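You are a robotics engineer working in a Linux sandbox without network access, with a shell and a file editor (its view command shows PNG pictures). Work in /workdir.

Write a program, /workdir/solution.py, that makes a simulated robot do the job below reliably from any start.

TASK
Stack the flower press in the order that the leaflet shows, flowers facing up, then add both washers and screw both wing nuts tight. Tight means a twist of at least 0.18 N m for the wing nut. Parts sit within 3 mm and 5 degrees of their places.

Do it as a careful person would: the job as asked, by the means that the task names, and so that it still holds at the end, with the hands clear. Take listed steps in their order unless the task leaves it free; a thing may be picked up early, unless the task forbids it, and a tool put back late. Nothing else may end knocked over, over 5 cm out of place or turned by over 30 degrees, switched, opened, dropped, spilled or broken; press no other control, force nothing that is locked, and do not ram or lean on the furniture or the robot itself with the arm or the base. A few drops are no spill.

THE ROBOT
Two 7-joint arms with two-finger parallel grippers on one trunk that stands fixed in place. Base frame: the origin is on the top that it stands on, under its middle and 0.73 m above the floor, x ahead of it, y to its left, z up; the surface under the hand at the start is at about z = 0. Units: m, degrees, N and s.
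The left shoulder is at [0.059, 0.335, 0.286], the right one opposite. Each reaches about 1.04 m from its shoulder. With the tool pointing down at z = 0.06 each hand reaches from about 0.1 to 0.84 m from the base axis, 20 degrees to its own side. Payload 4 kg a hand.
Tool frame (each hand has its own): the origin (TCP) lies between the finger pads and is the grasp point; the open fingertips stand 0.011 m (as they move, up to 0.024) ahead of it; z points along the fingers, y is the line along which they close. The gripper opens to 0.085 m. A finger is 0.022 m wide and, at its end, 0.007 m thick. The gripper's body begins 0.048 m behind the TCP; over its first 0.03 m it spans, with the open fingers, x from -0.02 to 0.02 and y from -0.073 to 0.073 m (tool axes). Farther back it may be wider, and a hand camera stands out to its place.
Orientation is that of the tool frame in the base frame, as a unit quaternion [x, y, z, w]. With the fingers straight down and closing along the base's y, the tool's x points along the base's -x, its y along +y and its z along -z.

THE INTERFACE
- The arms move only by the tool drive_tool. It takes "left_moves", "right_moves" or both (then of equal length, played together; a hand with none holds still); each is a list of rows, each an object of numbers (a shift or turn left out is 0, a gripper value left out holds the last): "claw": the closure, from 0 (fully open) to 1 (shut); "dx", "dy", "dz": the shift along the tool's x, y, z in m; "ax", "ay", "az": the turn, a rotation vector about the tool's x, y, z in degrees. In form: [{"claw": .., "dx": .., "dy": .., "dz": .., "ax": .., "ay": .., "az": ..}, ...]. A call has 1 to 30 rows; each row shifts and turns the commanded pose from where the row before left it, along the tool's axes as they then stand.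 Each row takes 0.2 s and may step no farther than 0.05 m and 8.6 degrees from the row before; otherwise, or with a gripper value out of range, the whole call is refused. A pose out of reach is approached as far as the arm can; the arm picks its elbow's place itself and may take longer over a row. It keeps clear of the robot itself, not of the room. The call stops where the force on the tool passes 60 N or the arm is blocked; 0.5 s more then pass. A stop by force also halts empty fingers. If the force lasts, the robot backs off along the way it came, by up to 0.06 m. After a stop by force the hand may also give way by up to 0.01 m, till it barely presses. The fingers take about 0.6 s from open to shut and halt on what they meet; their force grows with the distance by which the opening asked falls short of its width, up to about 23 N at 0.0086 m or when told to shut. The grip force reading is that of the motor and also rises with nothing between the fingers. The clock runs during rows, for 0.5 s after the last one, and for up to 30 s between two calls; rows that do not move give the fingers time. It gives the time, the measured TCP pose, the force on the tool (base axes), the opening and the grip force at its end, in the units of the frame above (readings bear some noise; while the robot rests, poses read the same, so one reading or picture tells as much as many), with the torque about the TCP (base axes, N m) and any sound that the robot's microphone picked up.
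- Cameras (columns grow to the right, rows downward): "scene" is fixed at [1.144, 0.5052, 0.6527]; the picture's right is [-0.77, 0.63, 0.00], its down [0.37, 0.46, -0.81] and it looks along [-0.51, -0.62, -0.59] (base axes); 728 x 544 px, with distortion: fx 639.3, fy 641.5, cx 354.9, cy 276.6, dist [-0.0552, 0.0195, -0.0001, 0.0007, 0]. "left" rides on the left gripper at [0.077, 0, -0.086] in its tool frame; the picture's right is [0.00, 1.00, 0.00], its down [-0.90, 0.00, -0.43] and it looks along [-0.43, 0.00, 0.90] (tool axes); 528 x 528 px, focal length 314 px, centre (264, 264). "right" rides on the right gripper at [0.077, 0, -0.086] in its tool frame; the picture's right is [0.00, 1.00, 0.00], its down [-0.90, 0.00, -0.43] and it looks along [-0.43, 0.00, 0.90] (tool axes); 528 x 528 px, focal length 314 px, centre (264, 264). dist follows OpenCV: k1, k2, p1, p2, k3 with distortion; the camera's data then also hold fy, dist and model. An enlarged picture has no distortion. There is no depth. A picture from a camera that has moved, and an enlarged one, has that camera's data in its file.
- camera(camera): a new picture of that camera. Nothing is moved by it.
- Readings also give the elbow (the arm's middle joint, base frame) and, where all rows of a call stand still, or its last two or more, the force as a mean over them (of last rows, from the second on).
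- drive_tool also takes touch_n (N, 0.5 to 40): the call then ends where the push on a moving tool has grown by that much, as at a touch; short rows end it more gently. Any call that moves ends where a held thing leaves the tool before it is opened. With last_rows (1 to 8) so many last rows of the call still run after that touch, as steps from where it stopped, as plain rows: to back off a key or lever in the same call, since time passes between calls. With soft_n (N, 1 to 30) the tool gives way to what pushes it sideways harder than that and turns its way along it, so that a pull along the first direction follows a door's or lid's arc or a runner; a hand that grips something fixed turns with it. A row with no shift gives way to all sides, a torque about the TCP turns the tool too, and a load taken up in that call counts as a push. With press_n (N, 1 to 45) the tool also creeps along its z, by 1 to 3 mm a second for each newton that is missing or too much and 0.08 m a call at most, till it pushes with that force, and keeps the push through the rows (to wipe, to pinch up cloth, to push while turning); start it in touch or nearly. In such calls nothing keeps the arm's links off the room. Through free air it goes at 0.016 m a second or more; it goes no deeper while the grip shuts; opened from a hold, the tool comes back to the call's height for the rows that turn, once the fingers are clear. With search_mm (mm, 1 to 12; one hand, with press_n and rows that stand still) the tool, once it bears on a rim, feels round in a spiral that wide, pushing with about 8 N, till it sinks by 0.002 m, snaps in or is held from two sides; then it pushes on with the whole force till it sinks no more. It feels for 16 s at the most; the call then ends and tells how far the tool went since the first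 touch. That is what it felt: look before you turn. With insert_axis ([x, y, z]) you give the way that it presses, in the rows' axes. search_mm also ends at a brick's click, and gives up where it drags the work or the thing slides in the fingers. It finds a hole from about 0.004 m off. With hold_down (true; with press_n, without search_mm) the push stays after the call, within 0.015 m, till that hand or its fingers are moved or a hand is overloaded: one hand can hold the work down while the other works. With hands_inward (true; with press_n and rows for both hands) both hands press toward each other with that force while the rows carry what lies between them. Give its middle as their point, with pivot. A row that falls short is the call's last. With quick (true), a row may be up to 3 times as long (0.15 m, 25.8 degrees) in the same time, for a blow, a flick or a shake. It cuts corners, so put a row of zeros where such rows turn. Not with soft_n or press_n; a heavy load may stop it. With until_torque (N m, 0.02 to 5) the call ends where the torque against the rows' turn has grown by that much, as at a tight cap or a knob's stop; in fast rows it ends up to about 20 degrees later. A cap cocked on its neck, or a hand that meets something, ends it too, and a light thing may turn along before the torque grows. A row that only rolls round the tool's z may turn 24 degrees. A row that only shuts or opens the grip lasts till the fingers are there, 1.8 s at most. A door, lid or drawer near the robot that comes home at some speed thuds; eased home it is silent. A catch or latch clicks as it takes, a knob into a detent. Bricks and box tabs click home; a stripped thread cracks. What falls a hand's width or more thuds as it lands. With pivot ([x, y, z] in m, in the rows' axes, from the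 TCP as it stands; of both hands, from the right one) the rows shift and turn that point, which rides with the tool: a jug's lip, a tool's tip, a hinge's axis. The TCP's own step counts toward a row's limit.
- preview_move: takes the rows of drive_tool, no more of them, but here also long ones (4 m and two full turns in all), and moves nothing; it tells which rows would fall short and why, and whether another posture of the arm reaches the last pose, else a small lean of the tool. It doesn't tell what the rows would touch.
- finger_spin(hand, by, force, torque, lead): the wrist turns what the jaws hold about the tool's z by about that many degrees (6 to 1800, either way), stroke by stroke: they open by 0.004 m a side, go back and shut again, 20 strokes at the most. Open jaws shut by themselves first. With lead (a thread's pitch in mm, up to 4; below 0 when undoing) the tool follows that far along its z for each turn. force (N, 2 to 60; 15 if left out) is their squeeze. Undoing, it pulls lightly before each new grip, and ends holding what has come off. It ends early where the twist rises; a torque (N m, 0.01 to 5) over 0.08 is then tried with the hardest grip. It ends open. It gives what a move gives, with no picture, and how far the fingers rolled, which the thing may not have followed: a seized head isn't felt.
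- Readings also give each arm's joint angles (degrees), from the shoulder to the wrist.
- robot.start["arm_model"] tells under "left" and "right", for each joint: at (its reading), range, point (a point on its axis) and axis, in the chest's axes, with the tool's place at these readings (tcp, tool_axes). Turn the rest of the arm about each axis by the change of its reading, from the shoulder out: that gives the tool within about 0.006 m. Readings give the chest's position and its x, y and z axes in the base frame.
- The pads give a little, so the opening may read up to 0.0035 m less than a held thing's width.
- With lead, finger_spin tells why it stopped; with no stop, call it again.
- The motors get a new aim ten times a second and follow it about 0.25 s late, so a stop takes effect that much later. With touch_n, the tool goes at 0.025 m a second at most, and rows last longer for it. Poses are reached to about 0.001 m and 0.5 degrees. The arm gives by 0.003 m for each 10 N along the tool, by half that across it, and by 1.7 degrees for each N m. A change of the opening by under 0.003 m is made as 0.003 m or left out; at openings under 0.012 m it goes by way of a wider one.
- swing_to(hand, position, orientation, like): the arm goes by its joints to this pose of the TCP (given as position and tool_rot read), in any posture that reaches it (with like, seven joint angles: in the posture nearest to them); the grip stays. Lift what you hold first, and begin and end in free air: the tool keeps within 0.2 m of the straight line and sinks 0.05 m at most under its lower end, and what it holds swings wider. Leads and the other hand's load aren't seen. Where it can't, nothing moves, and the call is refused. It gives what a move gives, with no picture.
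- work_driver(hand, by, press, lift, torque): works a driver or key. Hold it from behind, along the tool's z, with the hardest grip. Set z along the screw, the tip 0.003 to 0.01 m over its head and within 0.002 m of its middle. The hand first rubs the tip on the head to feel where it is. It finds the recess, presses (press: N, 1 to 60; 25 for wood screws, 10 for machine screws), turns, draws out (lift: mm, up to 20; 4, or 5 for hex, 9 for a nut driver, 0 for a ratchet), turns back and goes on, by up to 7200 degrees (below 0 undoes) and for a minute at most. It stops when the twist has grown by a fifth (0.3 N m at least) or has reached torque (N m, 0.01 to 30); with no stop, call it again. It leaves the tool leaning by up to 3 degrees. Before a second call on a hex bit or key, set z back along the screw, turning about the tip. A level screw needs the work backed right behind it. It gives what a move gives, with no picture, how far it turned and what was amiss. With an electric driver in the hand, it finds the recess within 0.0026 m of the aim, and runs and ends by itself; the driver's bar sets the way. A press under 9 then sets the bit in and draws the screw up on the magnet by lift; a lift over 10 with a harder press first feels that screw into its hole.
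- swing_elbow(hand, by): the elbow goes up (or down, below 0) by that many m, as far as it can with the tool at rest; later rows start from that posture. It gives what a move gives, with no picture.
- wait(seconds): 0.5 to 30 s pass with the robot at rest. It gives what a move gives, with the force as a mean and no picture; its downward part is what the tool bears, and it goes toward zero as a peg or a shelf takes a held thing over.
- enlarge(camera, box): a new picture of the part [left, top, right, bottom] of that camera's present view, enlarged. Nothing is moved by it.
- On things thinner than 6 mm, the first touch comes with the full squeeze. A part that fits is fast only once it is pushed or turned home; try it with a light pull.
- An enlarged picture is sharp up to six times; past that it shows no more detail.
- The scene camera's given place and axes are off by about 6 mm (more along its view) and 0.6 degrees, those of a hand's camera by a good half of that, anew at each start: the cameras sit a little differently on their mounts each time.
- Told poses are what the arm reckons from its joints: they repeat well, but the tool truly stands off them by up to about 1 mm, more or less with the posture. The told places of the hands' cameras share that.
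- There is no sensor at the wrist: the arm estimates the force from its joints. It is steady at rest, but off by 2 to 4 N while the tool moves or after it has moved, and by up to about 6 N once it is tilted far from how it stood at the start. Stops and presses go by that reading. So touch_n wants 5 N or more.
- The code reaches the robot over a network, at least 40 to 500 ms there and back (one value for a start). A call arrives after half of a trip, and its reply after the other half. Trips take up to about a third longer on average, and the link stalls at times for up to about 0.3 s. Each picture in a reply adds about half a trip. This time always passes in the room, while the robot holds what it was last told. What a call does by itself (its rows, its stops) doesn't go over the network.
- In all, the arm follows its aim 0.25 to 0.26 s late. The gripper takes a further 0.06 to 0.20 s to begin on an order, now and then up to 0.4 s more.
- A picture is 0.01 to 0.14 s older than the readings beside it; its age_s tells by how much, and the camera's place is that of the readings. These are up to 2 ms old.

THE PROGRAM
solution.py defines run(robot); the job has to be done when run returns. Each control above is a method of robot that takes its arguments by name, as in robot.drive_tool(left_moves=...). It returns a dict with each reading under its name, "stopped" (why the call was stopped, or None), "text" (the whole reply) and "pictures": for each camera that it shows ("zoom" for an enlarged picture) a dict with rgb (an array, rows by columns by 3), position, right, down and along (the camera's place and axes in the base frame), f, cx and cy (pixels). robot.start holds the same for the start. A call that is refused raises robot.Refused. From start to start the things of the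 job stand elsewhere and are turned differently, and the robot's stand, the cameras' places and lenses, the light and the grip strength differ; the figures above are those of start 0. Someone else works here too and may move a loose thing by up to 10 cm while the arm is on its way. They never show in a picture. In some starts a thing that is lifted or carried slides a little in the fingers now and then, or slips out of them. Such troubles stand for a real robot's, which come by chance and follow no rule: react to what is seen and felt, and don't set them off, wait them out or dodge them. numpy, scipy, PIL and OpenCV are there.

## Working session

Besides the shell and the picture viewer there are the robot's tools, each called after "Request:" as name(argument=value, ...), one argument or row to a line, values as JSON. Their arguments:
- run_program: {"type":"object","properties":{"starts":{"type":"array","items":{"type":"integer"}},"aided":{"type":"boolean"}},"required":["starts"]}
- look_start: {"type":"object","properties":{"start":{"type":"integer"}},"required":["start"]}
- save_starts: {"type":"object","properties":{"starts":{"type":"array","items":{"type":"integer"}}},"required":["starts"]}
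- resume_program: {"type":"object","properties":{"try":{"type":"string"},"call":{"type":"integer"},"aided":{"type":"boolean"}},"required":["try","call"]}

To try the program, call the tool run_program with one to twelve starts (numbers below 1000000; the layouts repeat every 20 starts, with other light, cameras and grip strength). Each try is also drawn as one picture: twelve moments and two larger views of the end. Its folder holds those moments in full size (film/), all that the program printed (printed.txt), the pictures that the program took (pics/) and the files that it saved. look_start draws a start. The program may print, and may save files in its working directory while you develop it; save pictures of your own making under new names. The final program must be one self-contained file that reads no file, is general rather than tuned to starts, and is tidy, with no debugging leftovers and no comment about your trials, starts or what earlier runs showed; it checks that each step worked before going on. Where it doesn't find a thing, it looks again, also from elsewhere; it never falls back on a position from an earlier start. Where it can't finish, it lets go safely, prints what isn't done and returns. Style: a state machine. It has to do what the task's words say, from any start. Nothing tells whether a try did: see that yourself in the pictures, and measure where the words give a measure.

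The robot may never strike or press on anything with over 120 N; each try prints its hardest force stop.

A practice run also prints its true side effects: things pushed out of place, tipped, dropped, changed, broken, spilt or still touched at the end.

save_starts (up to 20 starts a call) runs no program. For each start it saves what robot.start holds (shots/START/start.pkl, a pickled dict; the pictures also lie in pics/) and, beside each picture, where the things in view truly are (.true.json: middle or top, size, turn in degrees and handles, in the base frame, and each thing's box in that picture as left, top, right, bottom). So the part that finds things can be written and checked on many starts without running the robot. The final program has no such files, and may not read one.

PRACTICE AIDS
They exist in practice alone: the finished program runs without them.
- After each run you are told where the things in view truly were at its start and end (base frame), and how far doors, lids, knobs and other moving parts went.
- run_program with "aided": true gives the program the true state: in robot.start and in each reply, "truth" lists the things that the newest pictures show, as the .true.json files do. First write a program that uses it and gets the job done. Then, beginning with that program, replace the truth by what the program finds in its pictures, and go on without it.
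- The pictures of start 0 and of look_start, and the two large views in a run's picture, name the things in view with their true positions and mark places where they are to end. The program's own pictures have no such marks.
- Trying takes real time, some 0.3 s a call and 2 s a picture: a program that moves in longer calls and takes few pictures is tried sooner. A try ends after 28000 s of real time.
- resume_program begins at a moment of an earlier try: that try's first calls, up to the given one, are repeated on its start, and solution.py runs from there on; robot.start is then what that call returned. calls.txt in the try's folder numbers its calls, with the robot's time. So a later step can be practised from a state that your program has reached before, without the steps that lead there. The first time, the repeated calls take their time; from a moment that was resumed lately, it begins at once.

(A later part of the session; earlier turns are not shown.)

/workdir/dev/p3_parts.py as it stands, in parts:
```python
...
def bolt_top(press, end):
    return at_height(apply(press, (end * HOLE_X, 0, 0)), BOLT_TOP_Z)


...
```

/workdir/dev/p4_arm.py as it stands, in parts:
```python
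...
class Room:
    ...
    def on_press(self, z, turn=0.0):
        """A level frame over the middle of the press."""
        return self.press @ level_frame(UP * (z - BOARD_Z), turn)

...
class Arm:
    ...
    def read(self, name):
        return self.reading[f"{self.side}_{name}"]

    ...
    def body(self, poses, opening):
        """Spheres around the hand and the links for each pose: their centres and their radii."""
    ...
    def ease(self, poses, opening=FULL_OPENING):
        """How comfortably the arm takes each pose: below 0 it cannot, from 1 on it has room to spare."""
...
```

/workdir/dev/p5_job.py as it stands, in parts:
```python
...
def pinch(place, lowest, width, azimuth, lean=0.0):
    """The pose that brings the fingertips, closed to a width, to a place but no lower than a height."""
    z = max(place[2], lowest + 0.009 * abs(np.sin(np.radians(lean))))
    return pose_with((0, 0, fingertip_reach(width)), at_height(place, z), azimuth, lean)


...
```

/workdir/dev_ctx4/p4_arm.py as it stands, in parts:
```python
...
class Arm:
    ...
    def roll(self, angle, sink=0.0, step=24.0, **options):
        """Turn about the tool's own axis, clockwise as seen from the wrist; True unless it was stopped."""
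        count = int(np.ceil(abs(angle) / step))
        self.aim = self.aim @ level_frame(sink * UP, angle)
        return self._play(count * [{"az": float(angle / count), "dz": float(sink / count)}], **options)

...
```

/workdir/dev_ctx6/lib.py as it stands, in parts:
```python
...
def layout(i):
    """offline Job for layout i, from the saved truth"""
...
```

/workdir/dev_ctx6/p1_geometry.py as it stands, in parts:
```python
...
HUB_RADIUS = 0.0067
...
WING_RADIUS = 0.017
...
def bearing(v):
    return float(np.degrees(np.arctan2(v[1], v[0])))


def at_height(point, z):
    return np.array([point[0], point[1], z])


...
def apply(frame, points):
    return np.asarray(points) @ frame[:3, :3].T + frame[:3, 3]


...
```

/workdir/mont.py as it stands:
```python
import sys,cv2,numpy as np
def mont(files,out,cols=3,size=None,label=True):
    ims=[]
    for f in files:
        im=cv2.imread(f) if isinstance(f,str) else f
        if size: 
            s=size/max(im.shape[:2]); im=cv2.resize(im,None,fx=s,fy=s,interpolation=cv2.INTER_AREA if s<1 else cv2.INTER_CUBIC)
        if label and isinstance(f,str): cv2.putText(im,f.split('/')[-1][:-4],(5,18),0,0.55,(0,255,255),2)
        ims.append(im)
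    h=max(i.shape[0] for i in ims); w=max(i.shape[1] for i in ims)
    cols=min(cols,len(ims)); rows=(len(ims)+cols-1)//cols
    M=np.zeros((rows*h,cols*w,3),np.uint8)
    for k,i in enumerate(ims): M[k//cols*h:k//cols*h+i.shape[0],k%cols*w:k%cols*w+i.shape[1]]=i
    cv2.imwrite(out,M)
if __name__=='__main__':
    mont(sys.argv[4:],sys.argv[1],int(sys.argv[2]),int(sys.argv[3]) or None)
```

```bash
cd /workdir && cut -c1-200 runs/026_start2/printed.txt | grep -v "^     q " | grep -v "^     bear" | sed -n 126,260p
```

```text
     plan right [ 0.479 -0.159  0.122 79.702  0.   ] 0.7
     stroke [ 479.  -159.4   89.9] az -101 F [-5.1, -1.1, 13.6] Tz -0.05 w 13.6 [([0.415, -0.175, 0.041], -166.0), ([0.479, -0.159, 0.08], 82.0)] 
     stroke [ 479.5 -158.9   88.7] az -101 F [-2.5, -0.6, 11.4] Tz 0.04 w 12.2 [([0.415, -0.174, 0.041], -166.0), ([0.48, -0.158, 0.079], -79.0)] 
     stroke [ 479.3 -158.8   91.1] az -101 F [-4.7, -0.6, 14.9] Tz 0.13 w 12.2 [([0.415, -0.174, 0.041], -167.0), ([0.48, -0.158, 0.079], 101.0)] 
     stroke [ 479.5 -158.2   90.5] az -101 F [-3.2, -0.4, 14.1] Tz -0.05 w 12.2 [([0.415, -0.173, 0.041], -167.0), ([0.48, -0.158, 0.078], -78.0)] 
> screw_nut ('nut', 1) t 619.8 n 442 cpu 26
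     nut on bolt [0.327 0.407 3.393] 101.738 0.987
     plan right [  0.48   -0.158   0.122 101.738   0.   ] 0.694
     stroke [ 479.5 -159.2   88.9] az -79 F [-3.1, -1.7, 10.8] Tz -0.02 w 13.6 [([0.415, -0.173, 0.041], -167.0), ([0.48, -0.158, 0.078], 108.0)] 
     stroke [ 480.  -158.6   89.1] az -78 F [-5.2, 0.0, 11.5] Tz -0.11 w 12.2 [([0.416, -0.172, 0.041], -168.0), ([0.48, -0.158, 0.077], -56.0)] 
     stroke [ 480.2 -159.1   90.3] az -79 F [-3.1, 0.1, 14.7] Tz -0.13 w 12.2 [([0.416, -0.172, 0.041], -168.0), ([0.48, -0.158, 0.077], 123.0)] 
     stroke [ 479.9 -160.6   90.5] az -79 F [-2.2, -2.4, 14.9] Tz -0.05 w 12.9 [([0.415, -0.173, 0.041], -168.0), ([0.48, -0.159, 0.076], -57.0)] 
> screw_nut ('nut', 1) t 656.9 n 457 cpu 27
     nut on bolt [ 0.124 -1.204  1.742] 123.007 1.122
     plan right [  0.48   -0.16    0.122 123.007   0.   ] 0.695
     stroke [ 479.6 -160.1   90. ] az -57 F [-3.1, -0.6, 12.2] Tz -0.08 w 13.6 [([0.415, -0.173, 0.041], -168.0), ([0.48, -0.159, 0.076], 127.0)] 
     stroke [ 480.3 -160.5   89.5] az -57 F [-3.2, -2.6, 10.4] Tz -0.03 w 12.9 [([0.415, -0.172, 0.041], -169.0), ([0.48, -0.16, 0.075], -36.0)] 
> screw_nut ('nut', 1) t 677.7 n 466 cpu 28
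     nut on bolt [ 0.287 -0.399  0.99 ] 143.691 1.08
     plan right [  0.48   -0.16    0.122 143.691   0.   ] 0.695
     [ 480.2 -159.4   89.2] az 121 F [-1.5, -2.2, 26.9] Tz 0.10 w 13.6 [([0.416, -0.172, 0.041], -169.0), ([0.48, -0.159, 0.075], -58.0)] 
     [ 480.3 -159.3   89.1] az 99 F [-2.1, -1.0, 27.7] Tz -0.06 w 13.6 [([0.416, -0.172, 0.041], -169.0), ([0.48, -0.159, 0.075], -80.0)] 
     [ 480.4 -159.4   89.1] az 76 F [-3.0, -1.2, 25.9] Tz 0.14 w 13.6 [([0.416, -0.172, 0.041], -169.0), ([0.48, -0.159, 0.075], -102.0)] 
     [ 480.5 -159.5   89. ] az 54 F [-2.9, -0.8, 25.5] Tz 0.06 w 13.6 [([0.416, -0.172, 0.041], -169.0), ([0.481, -0.159, 0.075], -125.0)] 
     [ 480.6 -159.6   89. ] az 31 F [-2.7, -0.5, 25.2] Tz 0.07 w 13.6 [([0.416, -0.172, 0.041], -169.0), ([0.481, -0.159, 0.075], -147.0)] 
     [ 480.7 -159.7   89. ] az 9 F [-2.7, -0.5, 25.6] Tz 0.05 w 13.6 [([0.416, -0.172, 0.041], -169.0), ([0.481, -0.159, 0.075], -169.0)] 
     [ 480.6 -159.7   89. ] az -14 F [-3.5, -0.3, 26.1] Tz -0.08 w 13.6 [([0.416, -0.172, 0.041], -169.0), ([0.481, -0.159, 0.075], 169.0)] 
     [ 480.7 -159.9   89. ] az -36 F [-2.8, -0.5, 25.8] Tz 0.02 w 13.6 [([0.416, -0.172, 0.041], -169.0), ([0.481, -0.159, 0.075], 147.0)] 
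     stroke [ 480.7 -159.9   89. ] az -36 F [-2.8, -0.5, 25.8] Tz 0.02 w 13.6 [([0.416, -0.172, 0.041], -169.0), ([0.481, -0.159, 0.075], 147.0)] 
> screw_nut ('nut', 1) t 698.0 n 483 cpu 28
     nut on bolt [0.634 0.571 0.467] 147.069 0.171
     plan right [  0.481  -0.159   0.122 147.069   0.   ] 0.699
     [ 481.1 -159.4   89.2] az 125 F [-1.1, -2.1, 26.8] Tz -0.01 w 13.6 [([0.416, -0.172, 0.041], -169.0), ([0.481, -0.159, 0.075], 125.0)] 
     [ 480.9 -159.5   89.1] az 102 F [-1.7, -2.3, 26.8] Tz -0.05 w 13.6 [([0.416, -0.172, 0.041], -169.0), ([0.481, -0.159, 0.075], 103.0)] 
     [ 480.8 -159.6   89.1] az 80 F [-4.6, -1.5, 26.0] Tz 0.08 w 13.6 [([0.416, -0.172, 0.041], -169.0), ([0.481, -0.159, 0.074], 81.0)] 
     [ 480.3 -159.8   88.9] az 57 F [-2.9, -1.1, 27.5] Tz 0.05 w 13.6 [([0.416, -0.172, 0.041], -169.0), ([0.481, -0.159, 0.074], 58.0)] 
     [ 480.3 -159.6   88.9] az 34 F [-4.4, -1.5, 27.1] Tz 0.09 w 13.6 [([0.416, -0.172, 0.041], -169.0), ([0.481, -0.159, 0.074], 36.0)] 
     [ 480.3 -159.5   88.8] az 12 F [-3.8, 0.6, 28.3] Tz 0.15 w 13.6 [([0.416, -0.172, 0.041], -169.0), ([0.481, -0.159, 0.074], 15.0)] 
     [ 480.5 -159.4   88.8] az -10 F [-2.6, 2.9, 28.8] Tz -0.15 w 13.6 [([0.416, -0.172, 0.041], -169.0), ([0.481, -0.159, 0.074], -6.0)] 
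     [ 481.7 -160.    88.8] az -33 F [-0.8, 1.3, 28.4] Tz -0.17 w 12.9 [([0.416, -0.172, 0.041], -169.0), ([0.481, -0.159, 0.074], -15.0)] 
     stroke [ 481.7 -160.    88.8] az -33 F [-0.8, 1.3, 28.4] Tz -0.17 w 12.9 [([0.416, -0.172, 0.041], -169.0), ([0.481, -0.159, 0.074], -15.0)] 
> screw_nut ('nut', 1) t 718.7 n 502 cpu 29
     nut on bolt [0.5   0.414 0.263] 164.991 1.083
     plan right [  0.481  -0.159   0.122 164.991   0.   ] 0.695
     [ 481.3 -159.    89.1] az 143 F [-2.8, -2.9, 23.0] Tz 0.30 w 13.6 [([0.417, -0.171, 0.041], -169.0), ([0.481, -0.159, 0.074], -36.0)] 
     [ 481.2 -159.1   88.9] az 120 F [-1.9, -2.2, 26.3] Tz 0.28 w 13.6 [([0.417, -0.171, 0.041], -169.0), ([0.482, -0.159, 0.074], -57.0)] 
     [ 481.1 -159.3   88.9] az 98 F [-4.4, -1.1, 26.8] Tz 0.02 w 13.3 [([0.417, -0.171, 0.041], -169.0), ([0.482, -0.159, 0.074], -71.0)] 
     [ 480.9 -159.3   88.9] az 75 F [-4.1, -1.4, 26.7] Tz 0.07 w 12.9 [([0.417, -0.171, 0.041], -169.0), ([0.482, -0.159, 0.074], -83.0)] 
     [ 480.9 -159.3   88.9] az 52 F [-2.8, -0.1, 28.2] Tz 0.08 w 12.2 [([0.417, -0.171, 0.041], -169.0), ([0.482, -0.159, 0.074], -105.0)] 
     [ 480.9 -159.3   88.8] az 30 F [-2.6, -0.5, 28.7] Tz -0.10 w 12.2 [([0.417, -0.171, 0.041], -169.0), ([0.482, -0.159, 0.074], -127.0)] 
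     [ 481.  -159.2   88.8] az 8 F [-3.0, 0.4, 29.2] Tz 0.06 w 12.2 [([0.417, -0.17, 0.041], -170.0), ([0.482, -0.159, 0.074], -149.0)] 
     [ 481.1 -159.    88.7] az -15 F [-3.2, 2.3, 30.5] Tz 0.10 w 12.2 [([0.417, -0.17, 0.041], -170.0), ([0.482, -0.159, 0.074], -172.0)] 
     stroke [ 481.1 -159.    88.7] az -15 F [-3.2, 2.3, 30.5] Tz 0.10 w 12.2 [([0.417, -0.17, 0.041], -170.0), ([0.482, -0.159, 0.074], -172.0)] 
> screw_nut ('nut', 1) t 739.5 n 521 cpu 30
     nut on bolt [0.449 0.132 0.105] 7.625 1.151
     plan right [  0.482  -0.159   0.122 187.625   0.   ] 0.632
     [ 482.7 -158.6   88.6] az 165 F [-2.8, -4.0, 28.1] Tz 0.15 w 12.9 [([0.417, -0.17, 0.041], -170.0), ([0.482, -0.158, 0.074], -178.0)] 
     [ 482.6 -159.    88.6] az 143 F [-2.5, -2.3, 28.7] Tz 0.26 w 12.2 [([0.417, -0.169, 0.041], -170.0), ([0.482, -0.158, 0.074], 165.0)] 
     [ 482.7 -158.3   88.6] az 123 F [-2.6, -2.2, 27.9] Tz 1.48 w 15.3 [([0.417, -0.167, 0.041], -173.0), ([0.483, -0.158, 0.074], 153.0)] 
     [ 485.2 -163.9   86.9] az 99 F [1.9, -7.6, 24.0] Tz 0.88 w 22.8 [([0.417, -0.167, 0.041], -173.0), ([0.482, -0.159, 0.074], 153.0)] 
     stroke [ 485.4 -161.9   88. ] az 121 F [3.0, -7.8, 26.1] Tz 0.37 w 16.3 [([0.417, -0.167, 0.041], -173.0), ([0.482, -0.159, 0.074], 153.0)] 
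> check_nut ('nut', 1) t 755.7 n 535 cpu 31
     nut on bolt [ 0.518 -0.804 -0.271] 153.024 1.69
     STEP DONE 13 job536.pkl
> locate_press ('nut', -1) t 755.7 n 536 cpu 32
     plan right [  0.418  -0.176   0.258 180.      0.   ] 0.698
     press [ 0.417 -0.167  0.064] 6.28
     stock nut 472,-1,14.7 y50 t90 s0.67
> take_nut ('nut', -1) t 758.0 n 538 cpu 33
     plan right [  0.468   0.002   0.116 140.      0.   ] 1.361
     stock nut 473,-2,14.7 y42 t90 s0.69
     nut [ 0.473 -0.001  0.014] 44.682 90.676 0.306 0.892
     plan right [  0.469   0.002   0.116 134.9     0.   ] 1.389
> stand_nut ('nut', -1) t 769.4 n 547 cpu 35
     stop r p [468.2   1.1  35.6] [135.   -0.2] err [-0.8 -0.6 -1.5] F [0.1, 0.8, 0.4] w 0.0177 stopped in row 1 (right hand): the held thing left the tool; the commanded pose is now the 
     wedged r p [468.5   1.6  36.4] [135.1  -0.2] err [0.3 0.5 0.8] F [-0.5, 0.8, 3.0] w 0.0129  
> take_nut ('nut', -1) t 777.2 n 553 cpu 35
     plan right [  0.469   0.002   0.116 134.9     0.   ] 1.39
     stock 
> search ('nut', -1) t 778.5 n 555 cpu 35
     plan right [  0.473  -0.001   0.258 180.      0.   ] 0.689
     stock nut 460,13,17.0 y16 t0 s0.47
> take_nut ('nut', -1) t 781.1 n 557 cpu 39
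     plan right [  0.46    0.013   0.116 106.      0.   ] -0.051
     stock 
> search ('nut', -1) t 787.7 n 559 cpu 40
     plan right [  0.46    0.013   0.258 180.      0.   ] 0.681
     stock nut 460,14,17.0 y176 t0 s0.42
> take_nut ('nut', -1) t 791.5 n 561 cpu 43
     plan right [  0.46    0.014   0.116 446.      0.   ] -0.105
     stock 
Setback: the nut is not where it was seen.
> recover ('nut', -1) t 798.0 n 563 cpu 46
> revisit_press ('nut', -1) t 801.8 n 564 cpu 46
     plan right [  0.351  -0.174   0.122 180.      0.   ] 0.676
> screw_nut ('nut', -1) t 804.9 n 565 cpu 46
     bolt [-0.31  -0.889]
> search ('nut', -1) t 804.9 n 567 cpu 46
     plan right [  0.46    0.014   0.258 180.      0.   ] 0.699
     stock nut 461,14,17.0 y176 t0 s0.44
> take_nut ('nut', -1) t 807.7 n 569 cpu 49
     plan left [  0.461   0.014   0.116 266.      0.   ] -0.113
     stock nut 460,13,17.0 y88 t0 s0.36
     nut [0.46  0.013 0.017] 102.808 1.0 -0.013 0.921
     plan left [  0.46    0.013   0.116 282.808   0.   ] 1.113
> lift_nut ('nut', -1) t 828.9 n 577 cpu 52
     grasp l p [459.5  13.3  34.9] [-77.4  -0. ] err [-0.7 -0.2 -0.2] F [-1.8, -1.1, 0.0] w 0.0136  
> start_nut ('nut', -1) t 831.8 n 579 cpu 52
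     plan left [  0.326  -0.161   0.127 330.      0.   ] 0.719
     bolt [-0.559 -0.02 ]
     in hand [ 0.7  0.5 -0.2] [-0.6 -1.7  0.1] 1.0
     stop l p [ 350.9 -175.7   98. ] [-30.    0.6] err [-0.7 -0.5  5.8] F [-0.7, -1.7, -0.3] w 0.0136 stopped in row 1 (left hand): the force on the tool changed by as much as was asked; the c 
     nut on the bolt [ 0.945 -0.205 -2.899]
     started l p [ 351.2 -175.8   97.2] [150.1   0.1] err [-0.  -0.8  3.2] F [1.8, -2.3, 3.0] w 0.0136  
> screw_nut ('nut', -1) t 849.3 n 590 cpu 53
     nut on bolt [-0.383  0.086  4.562] 149.203 0.318
     plan left [  0.35   -0.175   0.122 329.203   0.   ] 0.731
     stroke [ 351.9 -175.4   90.7] az 150 F [0.9, -1.2, 10.0] Tz 0.06 w 13.6 [([0.417, -0.168, 0.041], -174.0), ([0.351, -0.175, 0.079], 151.0)] 
     stroke [ 351.6 -175.3   90.2] az 149 F [1.8, -0.2, 10.5] Tz 0.08 w 13.6 [([0.417, -0.168, 0.041], -174.0), ([0.351, -0.175, 0.079], -26.0)] 
     stroke [ 351.9 -175.8   91.1] az 149 F [0.2, -0.5, 9.4] Tz 0.05 w 13.6 [([0.417, -0.168, 0.041], -174.0), ([0.351, -0.175, 0.078], 156.0)] 
     stroke [ 350.5 -175.1   90.3] az 149 F [-1.1, 0.6, 9.9] Tz 0.12 w 12.2 [([0.417, -0.168, 0.041], -174.0), ([0.351, -0.175, 0.078], -9.0)] 
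> screw_nut ('nut', -1) t 886.5 n 605 cpu 53
     nut on bolt [0.518 0.025 3.407] 170.449 0.949
     plan left [  0.351  -0.175   0.122 350.449   0.   ] 0.706
     stroke [ 350.9 -174.8   91.2] az 171 F [-1.1, 0.6, 9.3] Tz 0.02 w 13.6 [([0.416, -0.168, 0.041], -174.0), ([0.351, -0.175, 0.078], 172.0)] 
     stroke [ 350.7 -175.    90.4] az 170 F [-2.6, 1.5, 11.1] Tz -0.01 w 13.6 [([0.416, -0.168, 0.041], -174.0), ([0.351, -0.175, 0.077], -7.0)] 
     stroke [ 350.4 -174.7   91.4] az 171 F [-1.5, 3.1, 11.9] Tz 0.19 w 13.6 [([0.416, -0.168, 0.041], -174.0), ([0.351, -0.175, 0.077], 175.0)] 
     stroke [ 349.7 -174.6   90. ] az 171 F [-3.8, -0.1, 10.9] Tz 0.06 w 12.9 [([0.416, -0.168, 0.041], -174.0), ([0.351, -0.175, 0.076], 12.0)] 
> screw_nut ('nut', -1) t 923.7 n 620 cpu 54
     nut on bolt [-0.126  0.305  1.648] 11.564 1.039
     plan left [ 0.351 -0.175  0.122 11.564  0.   ] 0.682
     stroke [ 349.5 -174.7   91.6] az -168 F [-6.2, -0.1, 11.5] Tz -0.01 w 13.6 [([0.416, -0.168, 0.041], -174.0), ([0.35, -0.175, 0.076], -167.0)] 
> screw_nut ('nut', -1) t 952.2 n 628 cpu 55
     nut on bolt [-0.072 -0.233  1.173] 12.297 0.877
     plan left [ 0.35  -0.175  0.122 12.297  0.   ] 0.686
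```

```bash
cd /workdir && cut -c1-200 runs/026_start2/printed.txt | grep -v "^     q " | grep -v "^     bear" | sed -n 261,345p | cut -c5-
```

```text
 [ 350.6 -174.8   89.4] az -10 F [1.1, 0.9, 22.5] Tz 0.05 w 13.6 [([0.416, -0.168, 0.041], -174.0), ([0.35, -0.175, 0.076], 173.0)] 
 [ 350.5 -175.    89.2] az -33 F [0.0, 2.5, 25.8] Tz 0.15 w 13.6 [([0.416, -0.168, 0.041], -174.0), ([0.35, -0.175, 0.075], 151.0)] 
 [ 350.4 -175.1   89.1] az -55 F [-1.7, 0.9, 28.0] Tz 0.10 w 13.6 [([0.416, -0.168, 0.041], -174.0), ([0.35, -0.175, 0.075], 129.0)] 
 [ 350.4 -175.5   89.3] az -77 F [-1.2, 0.6, 27.3] Tz 0.10 w 13.6 [([0.416, -0.168, 0.041], -174.0), ([0.35, -0.175, 0.075], 107.0)] 
 [ 350.2 -175.4   89.3] az -100 F [-1.2, 0.6, 27.5] Tz 0.16 w 13.6 [([0.416, -0.168, 0.041], -174.0), ([0.35, -0.175, 0.075], 85.0)] 
 [ 350.  -175.4   89.3] az -123 F [-1.4, -0.6, 26.6] Tz 0.12 w 13.6 [([0.416, -0.168, 0.041], -174.0), ([0.35, -0.175, 0.075], 63.0)] 
 [ 349.9 -175.3   89.3] az -145 F [-3.2, 0.2, 26.6] Tz 0.09 w 13.6 [([0.416, -0.168, 0.041], -174.0), ([0.35, -0.175, 0.075], 41.0)] 
 [ 349.6 -175.2   89.2] az -167 F [-0.8, 1.8, 29.1] Tz 0.09 w 13.6 [([0.416, -0.168, 0.041], -174.0), ([0.351, -0.175, 0.075], 19.0)] 
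 stroke [ 349.6 -175.2   89.2] az -167 F [-0.8, 1.8, 29.1] Tz 0.09 w 13.6 [([0.416, -0.168, 0.041], -174.0), ([0.351, -0.175, 0.075], 19.0)] 
rew_nut ('nut', -1) t 986.7 n 647 cpu 56
 nut on bolt [-0.099 -0.472  0.646] 17.941 0.84
 plan left [ 0.35  -0.175  0.122 17.941  0.   ] 0.679
 [ 350.4 -175.5   89.4] az -4 F [-2.3, 5.0, 28.7] Tz 0.13 w 13.6 [([0.416, -0.169, 0.041], -174.0), ([0.351, -0.176, 0.075], -3.0)] 
 [ 350.3 -175.7   89.3] az -27 F [-1.3, 2.9, 24.3] Tz 0.12 w 13.6 [([0.416, -0.169, 0.041], -174.0), ([0.351, -0.176, 0.075], -25.0)] 
 [ 350.3 -175.8   89.3] az -49 F [-1.5, 2.0, 24.7] Tz 0.16 w 13.6 [([0.416, -0.169, 0.041], -174.0), ([0.351, -0.176, 0.075], -47.0)] 
 [ 350.5 -175.8   89.2] az -72 F [-0.3, 2.1, 25.2] Tz 0.06 w 13.6 [([0.416, -0.169, 0.041], -174.0), ([0.351, -0.176, 0.075], -69.0)] 
 [ 350.4 -175.9   89.3] az -94 F [-1.2, 0.0, 27.3] Tz 0.03 w 13.6 [([0.416, -0.169, 0.041], -174.0), ([0.351, -0.176, 0.075], -90.0)] 
 [ 350.2 -176.    89.2] az -117 F [0.0, -1.8, 26.8] Tz 0.02 w 13.6 [([0.416, -0.169, 0.041], -174.0), ([0.351, -0.176, 0.075], -112.0)] 
 [ 350.  -175.9   89.2] az -139 F [2.0, -0.9, 25.5] Tz 0.08 w 13.6 [([0.416, -0.169, 0.041], -174.0), ([0.351, -0.176, 0.075], -134.0)] 
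 [ 349.9 -175.8   89.2] az -162 F [1.4, -0.2, 25.7] Tz 0.06 w 13.6 [([0.416, -0.169, 0.041], -174.0), ([0.351, -0.176, 0.075], -156.0)] 
 stroke [ 349.9 -175.8   89.2] az -162 F [1.4, -0.2, 25.7] Tz 0.06 w 13.6 [([0.416, -0.169, 0.041], -174.0), ([0.351, -0.176, 0.075], -156.0)] 
rew_nut ('nut', -1) t 1007.2 n 665 cpu 57
 nut on bolt [ 0.133 -0.442  0.143] 23.324 0.942
 plan left [ 0.35  -0.176  0.122 23.324  0.   ] 0.673
 [ 350.7 -175.5   89.1] az 1 F [-1.2, 0.4, 24.3] Tz 0.09 w 13.6 [([0.417, -0.169, 0.041], -174.0), ([0.351, -0.176, 0.075], -178.0)] 
 [ 350.7 -175.6   89. ] az -21 F [-2.4, 1.7, 25.0] Tz 0.21 w 13.6 [([0.417, -0.169, 0.041], -174.0), ([0.351, -0.176, 0.075], 160.0)] 
 [ 350.7 -175.8   89. ] az -44 F [-2.7, 3.4, 26.5] Tz 0.12 w 13.6 [([0.417, -0.169, 0.041], -174.0), ([0.351, -0.176, 0.074], 143.0)] 
 [ 350.7 -176.5   89.3] az -66 F [-2.1, 3.2, 26.8] Tz 0.17 w 12.2 [([0.417, -0.169, 0.041], -174.0), ([0.351, -0.176, 0.074], 136.0)] 
 [ 351.  -176.9   89.3] az -88 F [2.1, -0.8, 25.2] Tz 0.29 w 12.9 [([0.418, -0.175, 0.041], -179.0), ([0.352, -0.176, 0.074], 115.0)] 
 [ 349.4 -178.7   88.9] az -111 F [1.6, -1.5, 27.0] Tz 0.18 w 12.9 [([0.413, -0.198, 0.041], 163.0), ([0.35, -0.178, 0.074], 92.0)] 
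 [ 349.1 -178.4   89.4] az -134 F [-0.5, -4.8, 25.8] Tz 0.21 w 12.9 [([0.412, -0.2, 0.041], 161.0), ([0.35, -0.178, 0.074], 70.0)] 
 [ 347.4 -178.8   89.1] az -156 F [0.0, -3.2, 27.7] Tz 0.30 w 12.9 [([0.401, -0.219, 0.041], 143.0), ([0.348, -0.179, 0.074], 48.0)] 
 stroke [ 347.4 -178.8   89.1] az -156 F [0.0, -3.2, 27.7] Tz 0.30 w 12.9 [([0.401, -0.219, 0.041], 143.0), ([0.348, -0.179, 0.074], 48.0)] 
rew_nut ('nut', -1) t 1029.3 n 684 cpu 58
 nut on bolt [-2.337 -3.014 -0.15 ] 46.483 1.055
 plan left [ 0.348 -0.179  0.122 46.483  0.   ] 0.644
 [ 346.2 -179.5   89.1] az 25 F [-1.2, 2.4, 27.4] Tz 0.42 w 12.9 [([0.4, -0.22, 0.041], 142.0), ([0.348, -0.179, 0.074], 46.0)] 
 [ 345.8 -180.8   89.2] az 2 F [-3.0, -3.1, 27.2] Tz 0.20 w 12.9 [([0.383, -0.237, 0.041], 121.0), ([0.348, -0.181, 0.074], 24.0)] 
 [ 345.3 -179.3   89. ] az -20 F [-2.7, 0.8, 27.9] Tz 0.54 w 12.9 [([0.371, -0.242, 0.041], 111.0), ([0.347, -0.18, 0.074], 3.0)] 
 [ 345.8 -178.8   89.1] az -43 F [-3.3, 0.3, 27.7] Tz 0.58 w 13.3 [([0.371, -0.242, 0.041], 111.0), ([0.347, -0.18, 0.074], -18.0)] 
 [ 346.3 -178.5   89.2] az -64 F [-1.9, 3.3, 27.0] Tz 0.68 w 13.6 [([0.371, -0.242, 0.041], 111.0), ([0.348, -0.18, 0.074], -39.0)] 
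 [ 346.8 -178.4   89.1] az -87 F [-0.4, 0.1, 28.4] Tz 0.86 w 13.9 [([0.371, -0.242, 0.041], 111.0), ([0.348, -0.18, 0.074], -59.0)] 
 [ 347.1 -178.2   89.2] az -109 F [-1.0, 3.2, 26.4] Tz 1.11 w 14.3 [([0.371, -0.242, 0.041], 110.0), ([0.348, -0.18, 0.074], -81.0)] 
 [ 348.  -178.1   88.9] az -131 F [-0.6, 2.0, 28.8] Tz 1.19 w 15.0 [([0.37, -0.242, 0.041], 110.0), ([0.348, -0.18, 0.074], -102.0)] 
 stroke [ 348.  -178.1   88.9] az -131 F [-0.6, 2.0, 28.8] Tz 1.19 w 15.0 [([0.37, -0.242, 0.041], 110.0), ([0.348, -0.18, 0.074], -102.0)] 
rew_nut ('nut', -1) t 1065.7 n 704 cpu 58
 nut on bolt [ 0.249  0.459 -0.363] 71.881 1.306
 plan left [ 0.348 -0.178  0.122 71.881  0.   ] 0.624
 [ 347.3 -179.6   89. ] az 50 F [-0.7, 0.8, 26.0] Tz 0.40 w 12.9 [([0.366, -0.242, 0.041], 106.0), ([0.349, -0.178, 0.074], -108.0)] 
 [ 348.5 -180.4   89. ] az 28 F [0.0, 0.7, 27.9] Tz 0.49 w 13.3 [([0.349, -0.246, 0.041], 90.0), ([0.35, -0.18, 0.074], -128.0)] 
 [ 348.6 -180.4   89.1] az 7 F [-0.3, 0.0, 27.6] Tz 1.29 w 15.6 [([0.349, -0.246, 0.041], 89.0), ([0.35, -0.18, 0.074], -142.0)] 
 stroke [ 350.  -179.3   89.1] az 26 F [0.3, 1.6, 26.0] Tz -0.10 w 13.3 [([0.349, -0.246, 0.041], 89.0), ([0.35, -0.18, 0.074], -143.0)] 
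eck_nut ('nut', -1) t 1080.4 n 718 cpu 59
 nut on bolt [ 1.247 -1.92  -0.307] 38.329 1.542
 STEP DONE 14 job719.pkl
cate_press ('nut', 1) t 1080.4 n 719 cpu 60
 plan left [  0.415  -0.173   0.258 360.      0.   ] 0.682
 press [ 0.353 -0.246  0.067] -91.521
 stock 
visit_press ('nut', 1) t 1083.8 n 721 cpu 63
 plan left [ 0.355 -0.18   0.122  0.     0.   ] 0.7
rew_nut ('nut', 1) t 1088.0 n 722 cpu 63
 nut on bolt [-6.105  0.365 -0.402] 37.037 2.019
 plan left [ 0.349 -0.18   0.122 37.037  0.   ] 0.691
 [ 348.6 -180.    88.8] az 15 F [-3.8, 3.4, 23.1] Tz 0.25 w 12.2 [([0.349, -0.246, 0.041], 89.0), ([0.35, -0.18, 0.074], -143.0)] 
 [ 349.8 -178.6   88.9] az -7 F [-0.1, 4.4, 26.7] Tz 0.48 w 13.3 [([0.331, -0.242, 0.041], 73.0), ([0.351, -0.178, 0.074], -161.0)] 
 [ 347.6 -182.2   89. ] az -30 F [-1.5, -3.8, 26.2] Tz 0.49 w 13.3 [([0.306, -0.234, 0.041], 50.0), ([0.348, -0.183, 0.074], 176.0)] 
 [ 346.5 -182.3   89.4] az -52 F [-3.9, -3.9, 28.3] Tz 0.36 w 13.3 [([0.289, -0.215, 0.042], 29.0), ([0.347, -0.183, 0.074], 153.0)] 
 [ 346.4 -182.4   89.3] az -74 F [-2.6, -2.1, 27.3] Tz 0.42 w 13.6 [([0.281, -0.193, 0.041], 9.0), ([0.347, -0.183, 0.074], 132.0)] 
 [ 343.5 -182.7   89.1] az -97 F [-6.2, -6.7, 30.2] Tz 0.40 w 13.3 [([0.28, -0.168, 0.041], -14.0), ([0.344, -0.183, 0.074], 108.0)] 
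 [ 335.8 -188.4   89.3] az -118 F [-12.6, -9.4, 24.4] Tz 1.35 w 13.9 [([0.28, -0.154, 0.041], -32.0), ([0.336, -0.189, 0.075], 89.0)] 
 [ 330.4 -191.3   89. ] az -140 F [-11.1, -6.1, 28.0] Tz 1.68 w 16.7 [([0.279, -0.151, 0.04], -38.0), ([0.331, -0.191, 0.074], 73.0)] 
 stroke [ 332.8 -191.2   89.1] az -121 F [-7.1, -5.7, 24.3] Tz 0.03 w 12.9 [([0.277, -0.158, 0.04], -32.0), ([0.333, -0.192, 0.074], 80.0)] 
eck_nut ('nut', 1) t 1116.7 n 750 cpu 64
 nut on bolt [-17.348 -11.248  -0.513] 80.547 0.308
 STEP DONE 15 job751.pkl
nish  t 1116.7 n 751 cpu 64
press is stacked and both wing nuts are tight.
```

View /workdir/runs/026_start2/film.png

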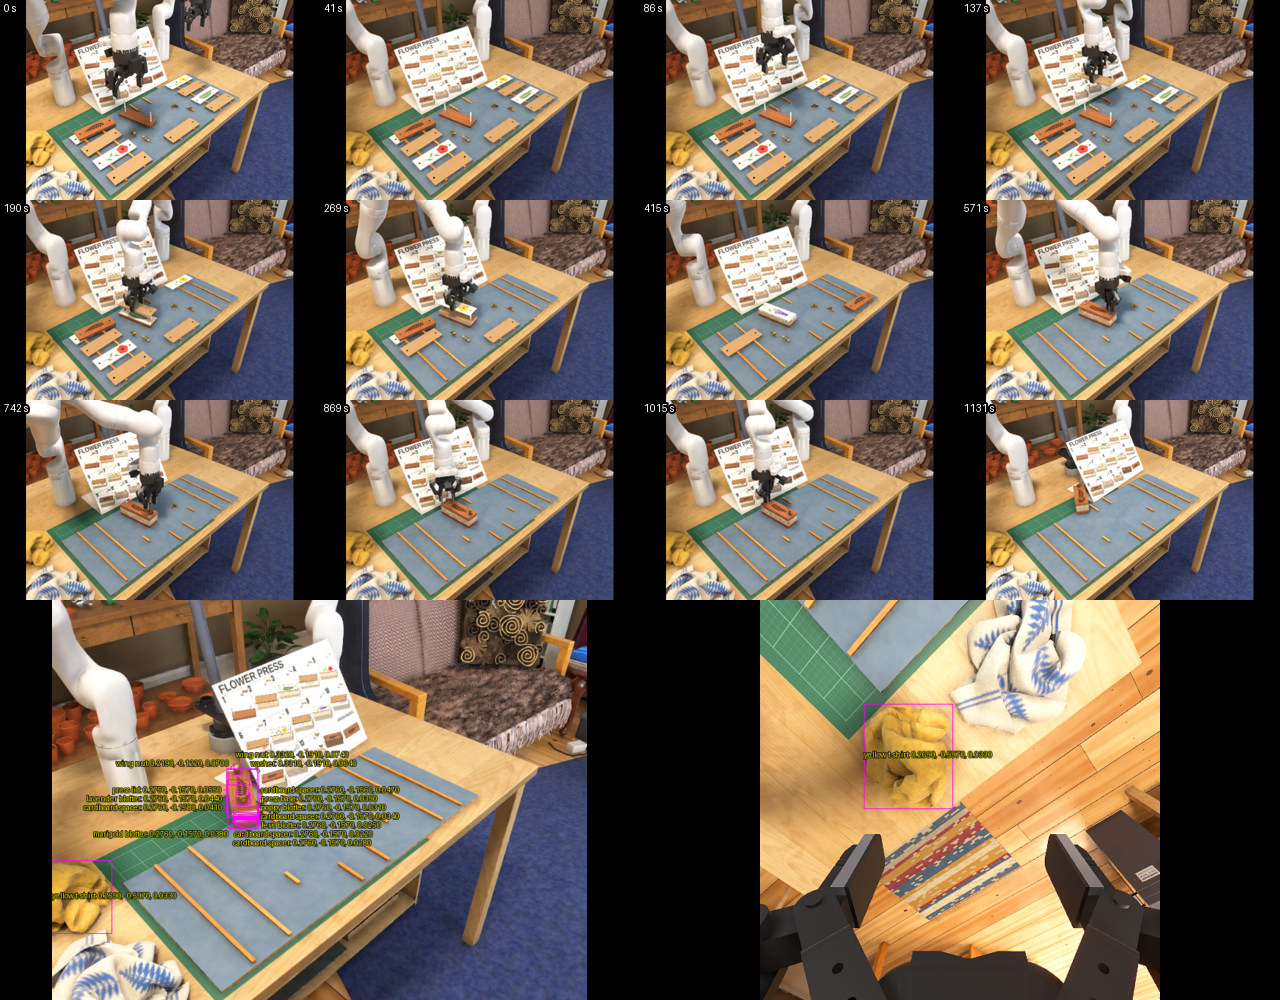

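```bash
cd /workdir && cat > /tmp/hold.py <<'E'
exec(open('dev/lib.py').read())
def note(*a): pass
def clearance(A,B):
    (ca,ra),(cb,rb)=A,B     # (n,k,3),(m,l,3) -> n,m
    d=np.linalg.norm(ca[:,None,:,None]-cb[None,:,None],axis=-1)-ra[:,None]-rb
    return d.min((2,3))
for i in range(20):
    job=layout(i); room=job.room; room.stack_top=0.064; room.post_radius,room.post_top=WING_RADIUS,0.0842
    line=[]
    for end in (1,-1):
        res=[]
        for s,h in ((0,1),(1,0)):
            S,H=job.arms[s],job.arms[h]
            az=np.arange(0,360,15.)
            sp=np.array([pinch(at_height(bolt_top(room.press,end),0.068),0.,2*HUB_RADIUS,a) for a in az])
            se=S.ease(sp,0.03)
            hp=np.array([pinch(apply(room.on_press(0.064),(-end*0.034,v,0)),0.064,0.,a,l) for v in (-0.017,0,0.017) for a in range(0,360,15) for l in (-50,-40,-30,-20,0,20,30,40,50,60,70)])
            he=H.ease(hp,0.0); k=he>0.0
            if not k.any() or se.max()<0: res.append((-9,S.side[0],None,0,0)); continue
            hp,he=hp[k],he[k]
            C=np.concatenate([clearance(H.body(hp[j:j+40],0.0),S.body(sp,0.03)) for j in range(0,len(hp),40)])  # holder x az
            G=np.minimum((C-0.015)/0.03,se[None])
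            W=np.min([np.roll(G,j,1) for j in range(5)],0)   # 60 deg sweep
            worst=np.maximum(W[:,:12],W[:,12:]).min(1)
            m=np.minimum(worst,he); b=m.argmax()
            # holder may adapt to the wings
            m2=np.minimum(np.maximum(W[:,:12],W[:,12:]),he[:,None]).max(0).min()
            res.append((m[b],S.side[0],hp[b],he[b],m2))
        line.append(' ; '.join('%s %5.2f (%5.2f) %s'%(r[1],r[0],r[4],r[2][3:].astype(int) if r[2] is not None else '-') for r in res))
    print('%2d'%i,room.press[:2,3].round(2),'%4d'%bearing(room.press[:3,0]),' || '.join(line),flush=True)
E
time python /tmp/hold.py
```

```text
 0 [ 0.63 -0.17]  -98 l -9.00 ( 0.00) - ; r  0.34 ( 0.34) [105 -50] || l -9.00 ( 0.00) - ; r  0.64 ( 0.64) [195 -40]
 1 [0.55 0.05]  135 l  0.65 ( 0.65) [270 -50] ; r -0.33 (-0.33) [ 45 -50] || l  1.16 ( 1.16) [180 -40] ; r  0.99 ( 0.99) [195 -50]
 2 [ 0.42 -0.18] -165 l  0.65 ( 0.65) [330 -50] ; r  0.66 ( 0.66) [240  70] || l  0.53 ( 0.53) [135 -40] ; r  0.72 ( 0.72) [150 -30]
 3 [ 0.62 -0.15]   89 l  0.11 ( 0.11) [225 -50] ; r  0.52 ( 0.52) [195 -50] || l -9.00 ( 0.00) - ; r  0.53 ( 0.53) [150 -50]
 4 [0.47 0.01]  131 l  0.68 ( 0.68) [270 -50] ; r -0.06 (-0.06) [ 30 -50] || l  1.11 ( 1.11) [180 -40] ; r  0.68 ( 0.68) [ 90 -50]
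 5 [ 0.48 -0.03]   -3 l  0.90 ( 0.90) [150 -30] ; r  0.90 ( 0.90) [210 -40] || l  0.39 ( 0.39) [105  70] ; r  0.78 ( 0.78) [240  70]
 6 [0.44 0.02]  135 l  0.65 ( 0.65) [270 -50] ; r  0.06 ( 0.06) [ 30 -50] || l  0.99 ( 0.99) [180 -40] ; r  0.87 ( 0.87) [195 -50]
 7 [ 0.48 -0.06]  155 l  0.70 ( 0.70) [300 -50] ; r  0.41 ( 0.41) [225  70] || l  0.90 ( 0.90) [165 -30] ; r  0.92 ( 0.92) [195 -40]
 8 [0.52 0.02]  145 l  0.69 ( 0.69) [285 -50] ; r -0.08 (-0.08) [ 45 -50] || l  0.95 ( 0.95) [165 -30] ; r  0.70 ( 0.70) [180 -40]
 9 [0.52 0.05]  -23 l  1.00 ( 1.00) [195 -40] ; r  0.95 ( 0.95) [195 -40] || l  1.01 ( 1.01) [105  70] ; r  0.23 ( 0.23) [240  70]
10 [ 0.51 -0.02]  -62 l  1.21 ( 1.21) [165 -40] ; r  0.90 ( 0.90) [240  70] || l  0.67 ( 0.67) [255 -50] ; r  0.42 ( 0.42) [240 -50]
11 [ 0.48 -0.02]  135 l  0.65 ( 0.65) [270 -50] ; r -0.02 (-0.02) [225  70] || l  0.88 ( 0.88) [165 -30] ; r  0.99 ( 0.99) [195 -50]
12 [0.48 0.05]  135 l  0.65 ( 0.65) [270 -50] ; r  0.06 ( 0.06) [ 30 -50] || l  1.16 ( 1.16) [180 -40] ; r  0.78 ( 0.78) [210 -50]
13 [ 0.44 -0.05]  135 l  0.65 ( 0.65) [270 -50] ; r  0.06 ( 0.06) [ 30 -50] || l  0.88 ( 0.88) [165 -30] ; r  1.02 ( 1.02) [180 -50]
14 [ 0.48 -0.02]  135 l  0.65 ( 0.65) [270 -50] ; r -0.02 (-0.02) [225  70] || l  0.88 ( 0.88) [165 -30] ; r  0.99 ( 0.99) [195 -50]
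15 [0.51 0.09]  135 l  0.65 ( 0.65) [270 -50] ; r -0.25 (-0.25) [ 30 -50] || l  1.21 ( 1.21) [195 -50] ; r  0.78 ( 0.78) [210 -50]
16 [0.41 0.05]  135 l  0.65 ( 0.65) [270 -50] ; r  0.37 ( 0.37) [ 15 -50] || l  1.16 ( 1.16) [180 -40] ; r  0.61 ( 0.61) [195 -50]
17 [0.46 0.02]  -66 l  1.14 ( 1.14) [165 -40] ; r  0.82 ( 0.82) [240  70] || l  0.59 ( 0.59) [255 -50] ; r -0.12 ( 0.00) [195 -50]
18 [ 0.51 -0.06]   46 l  0.82 ( 0.82) [165 -50] ; r  1.18 ( 1.18) [180 -40] || l -0.26 (-0.26) [300  70] ; r  0.66 ( 0.66) [ 90 -50]
19 [ 0.41 -0.02]  135 l  0.65 ( 0.65) [270 -50] ; r  0.24 ( 0.24) [ 15 -50] || l  0.92 ( 0.92) [150 -30] ; r  0.95 ( 0.95) [195 -50]
real	0m36.144s
user	0m38.734s
sys	0m3.528s
```

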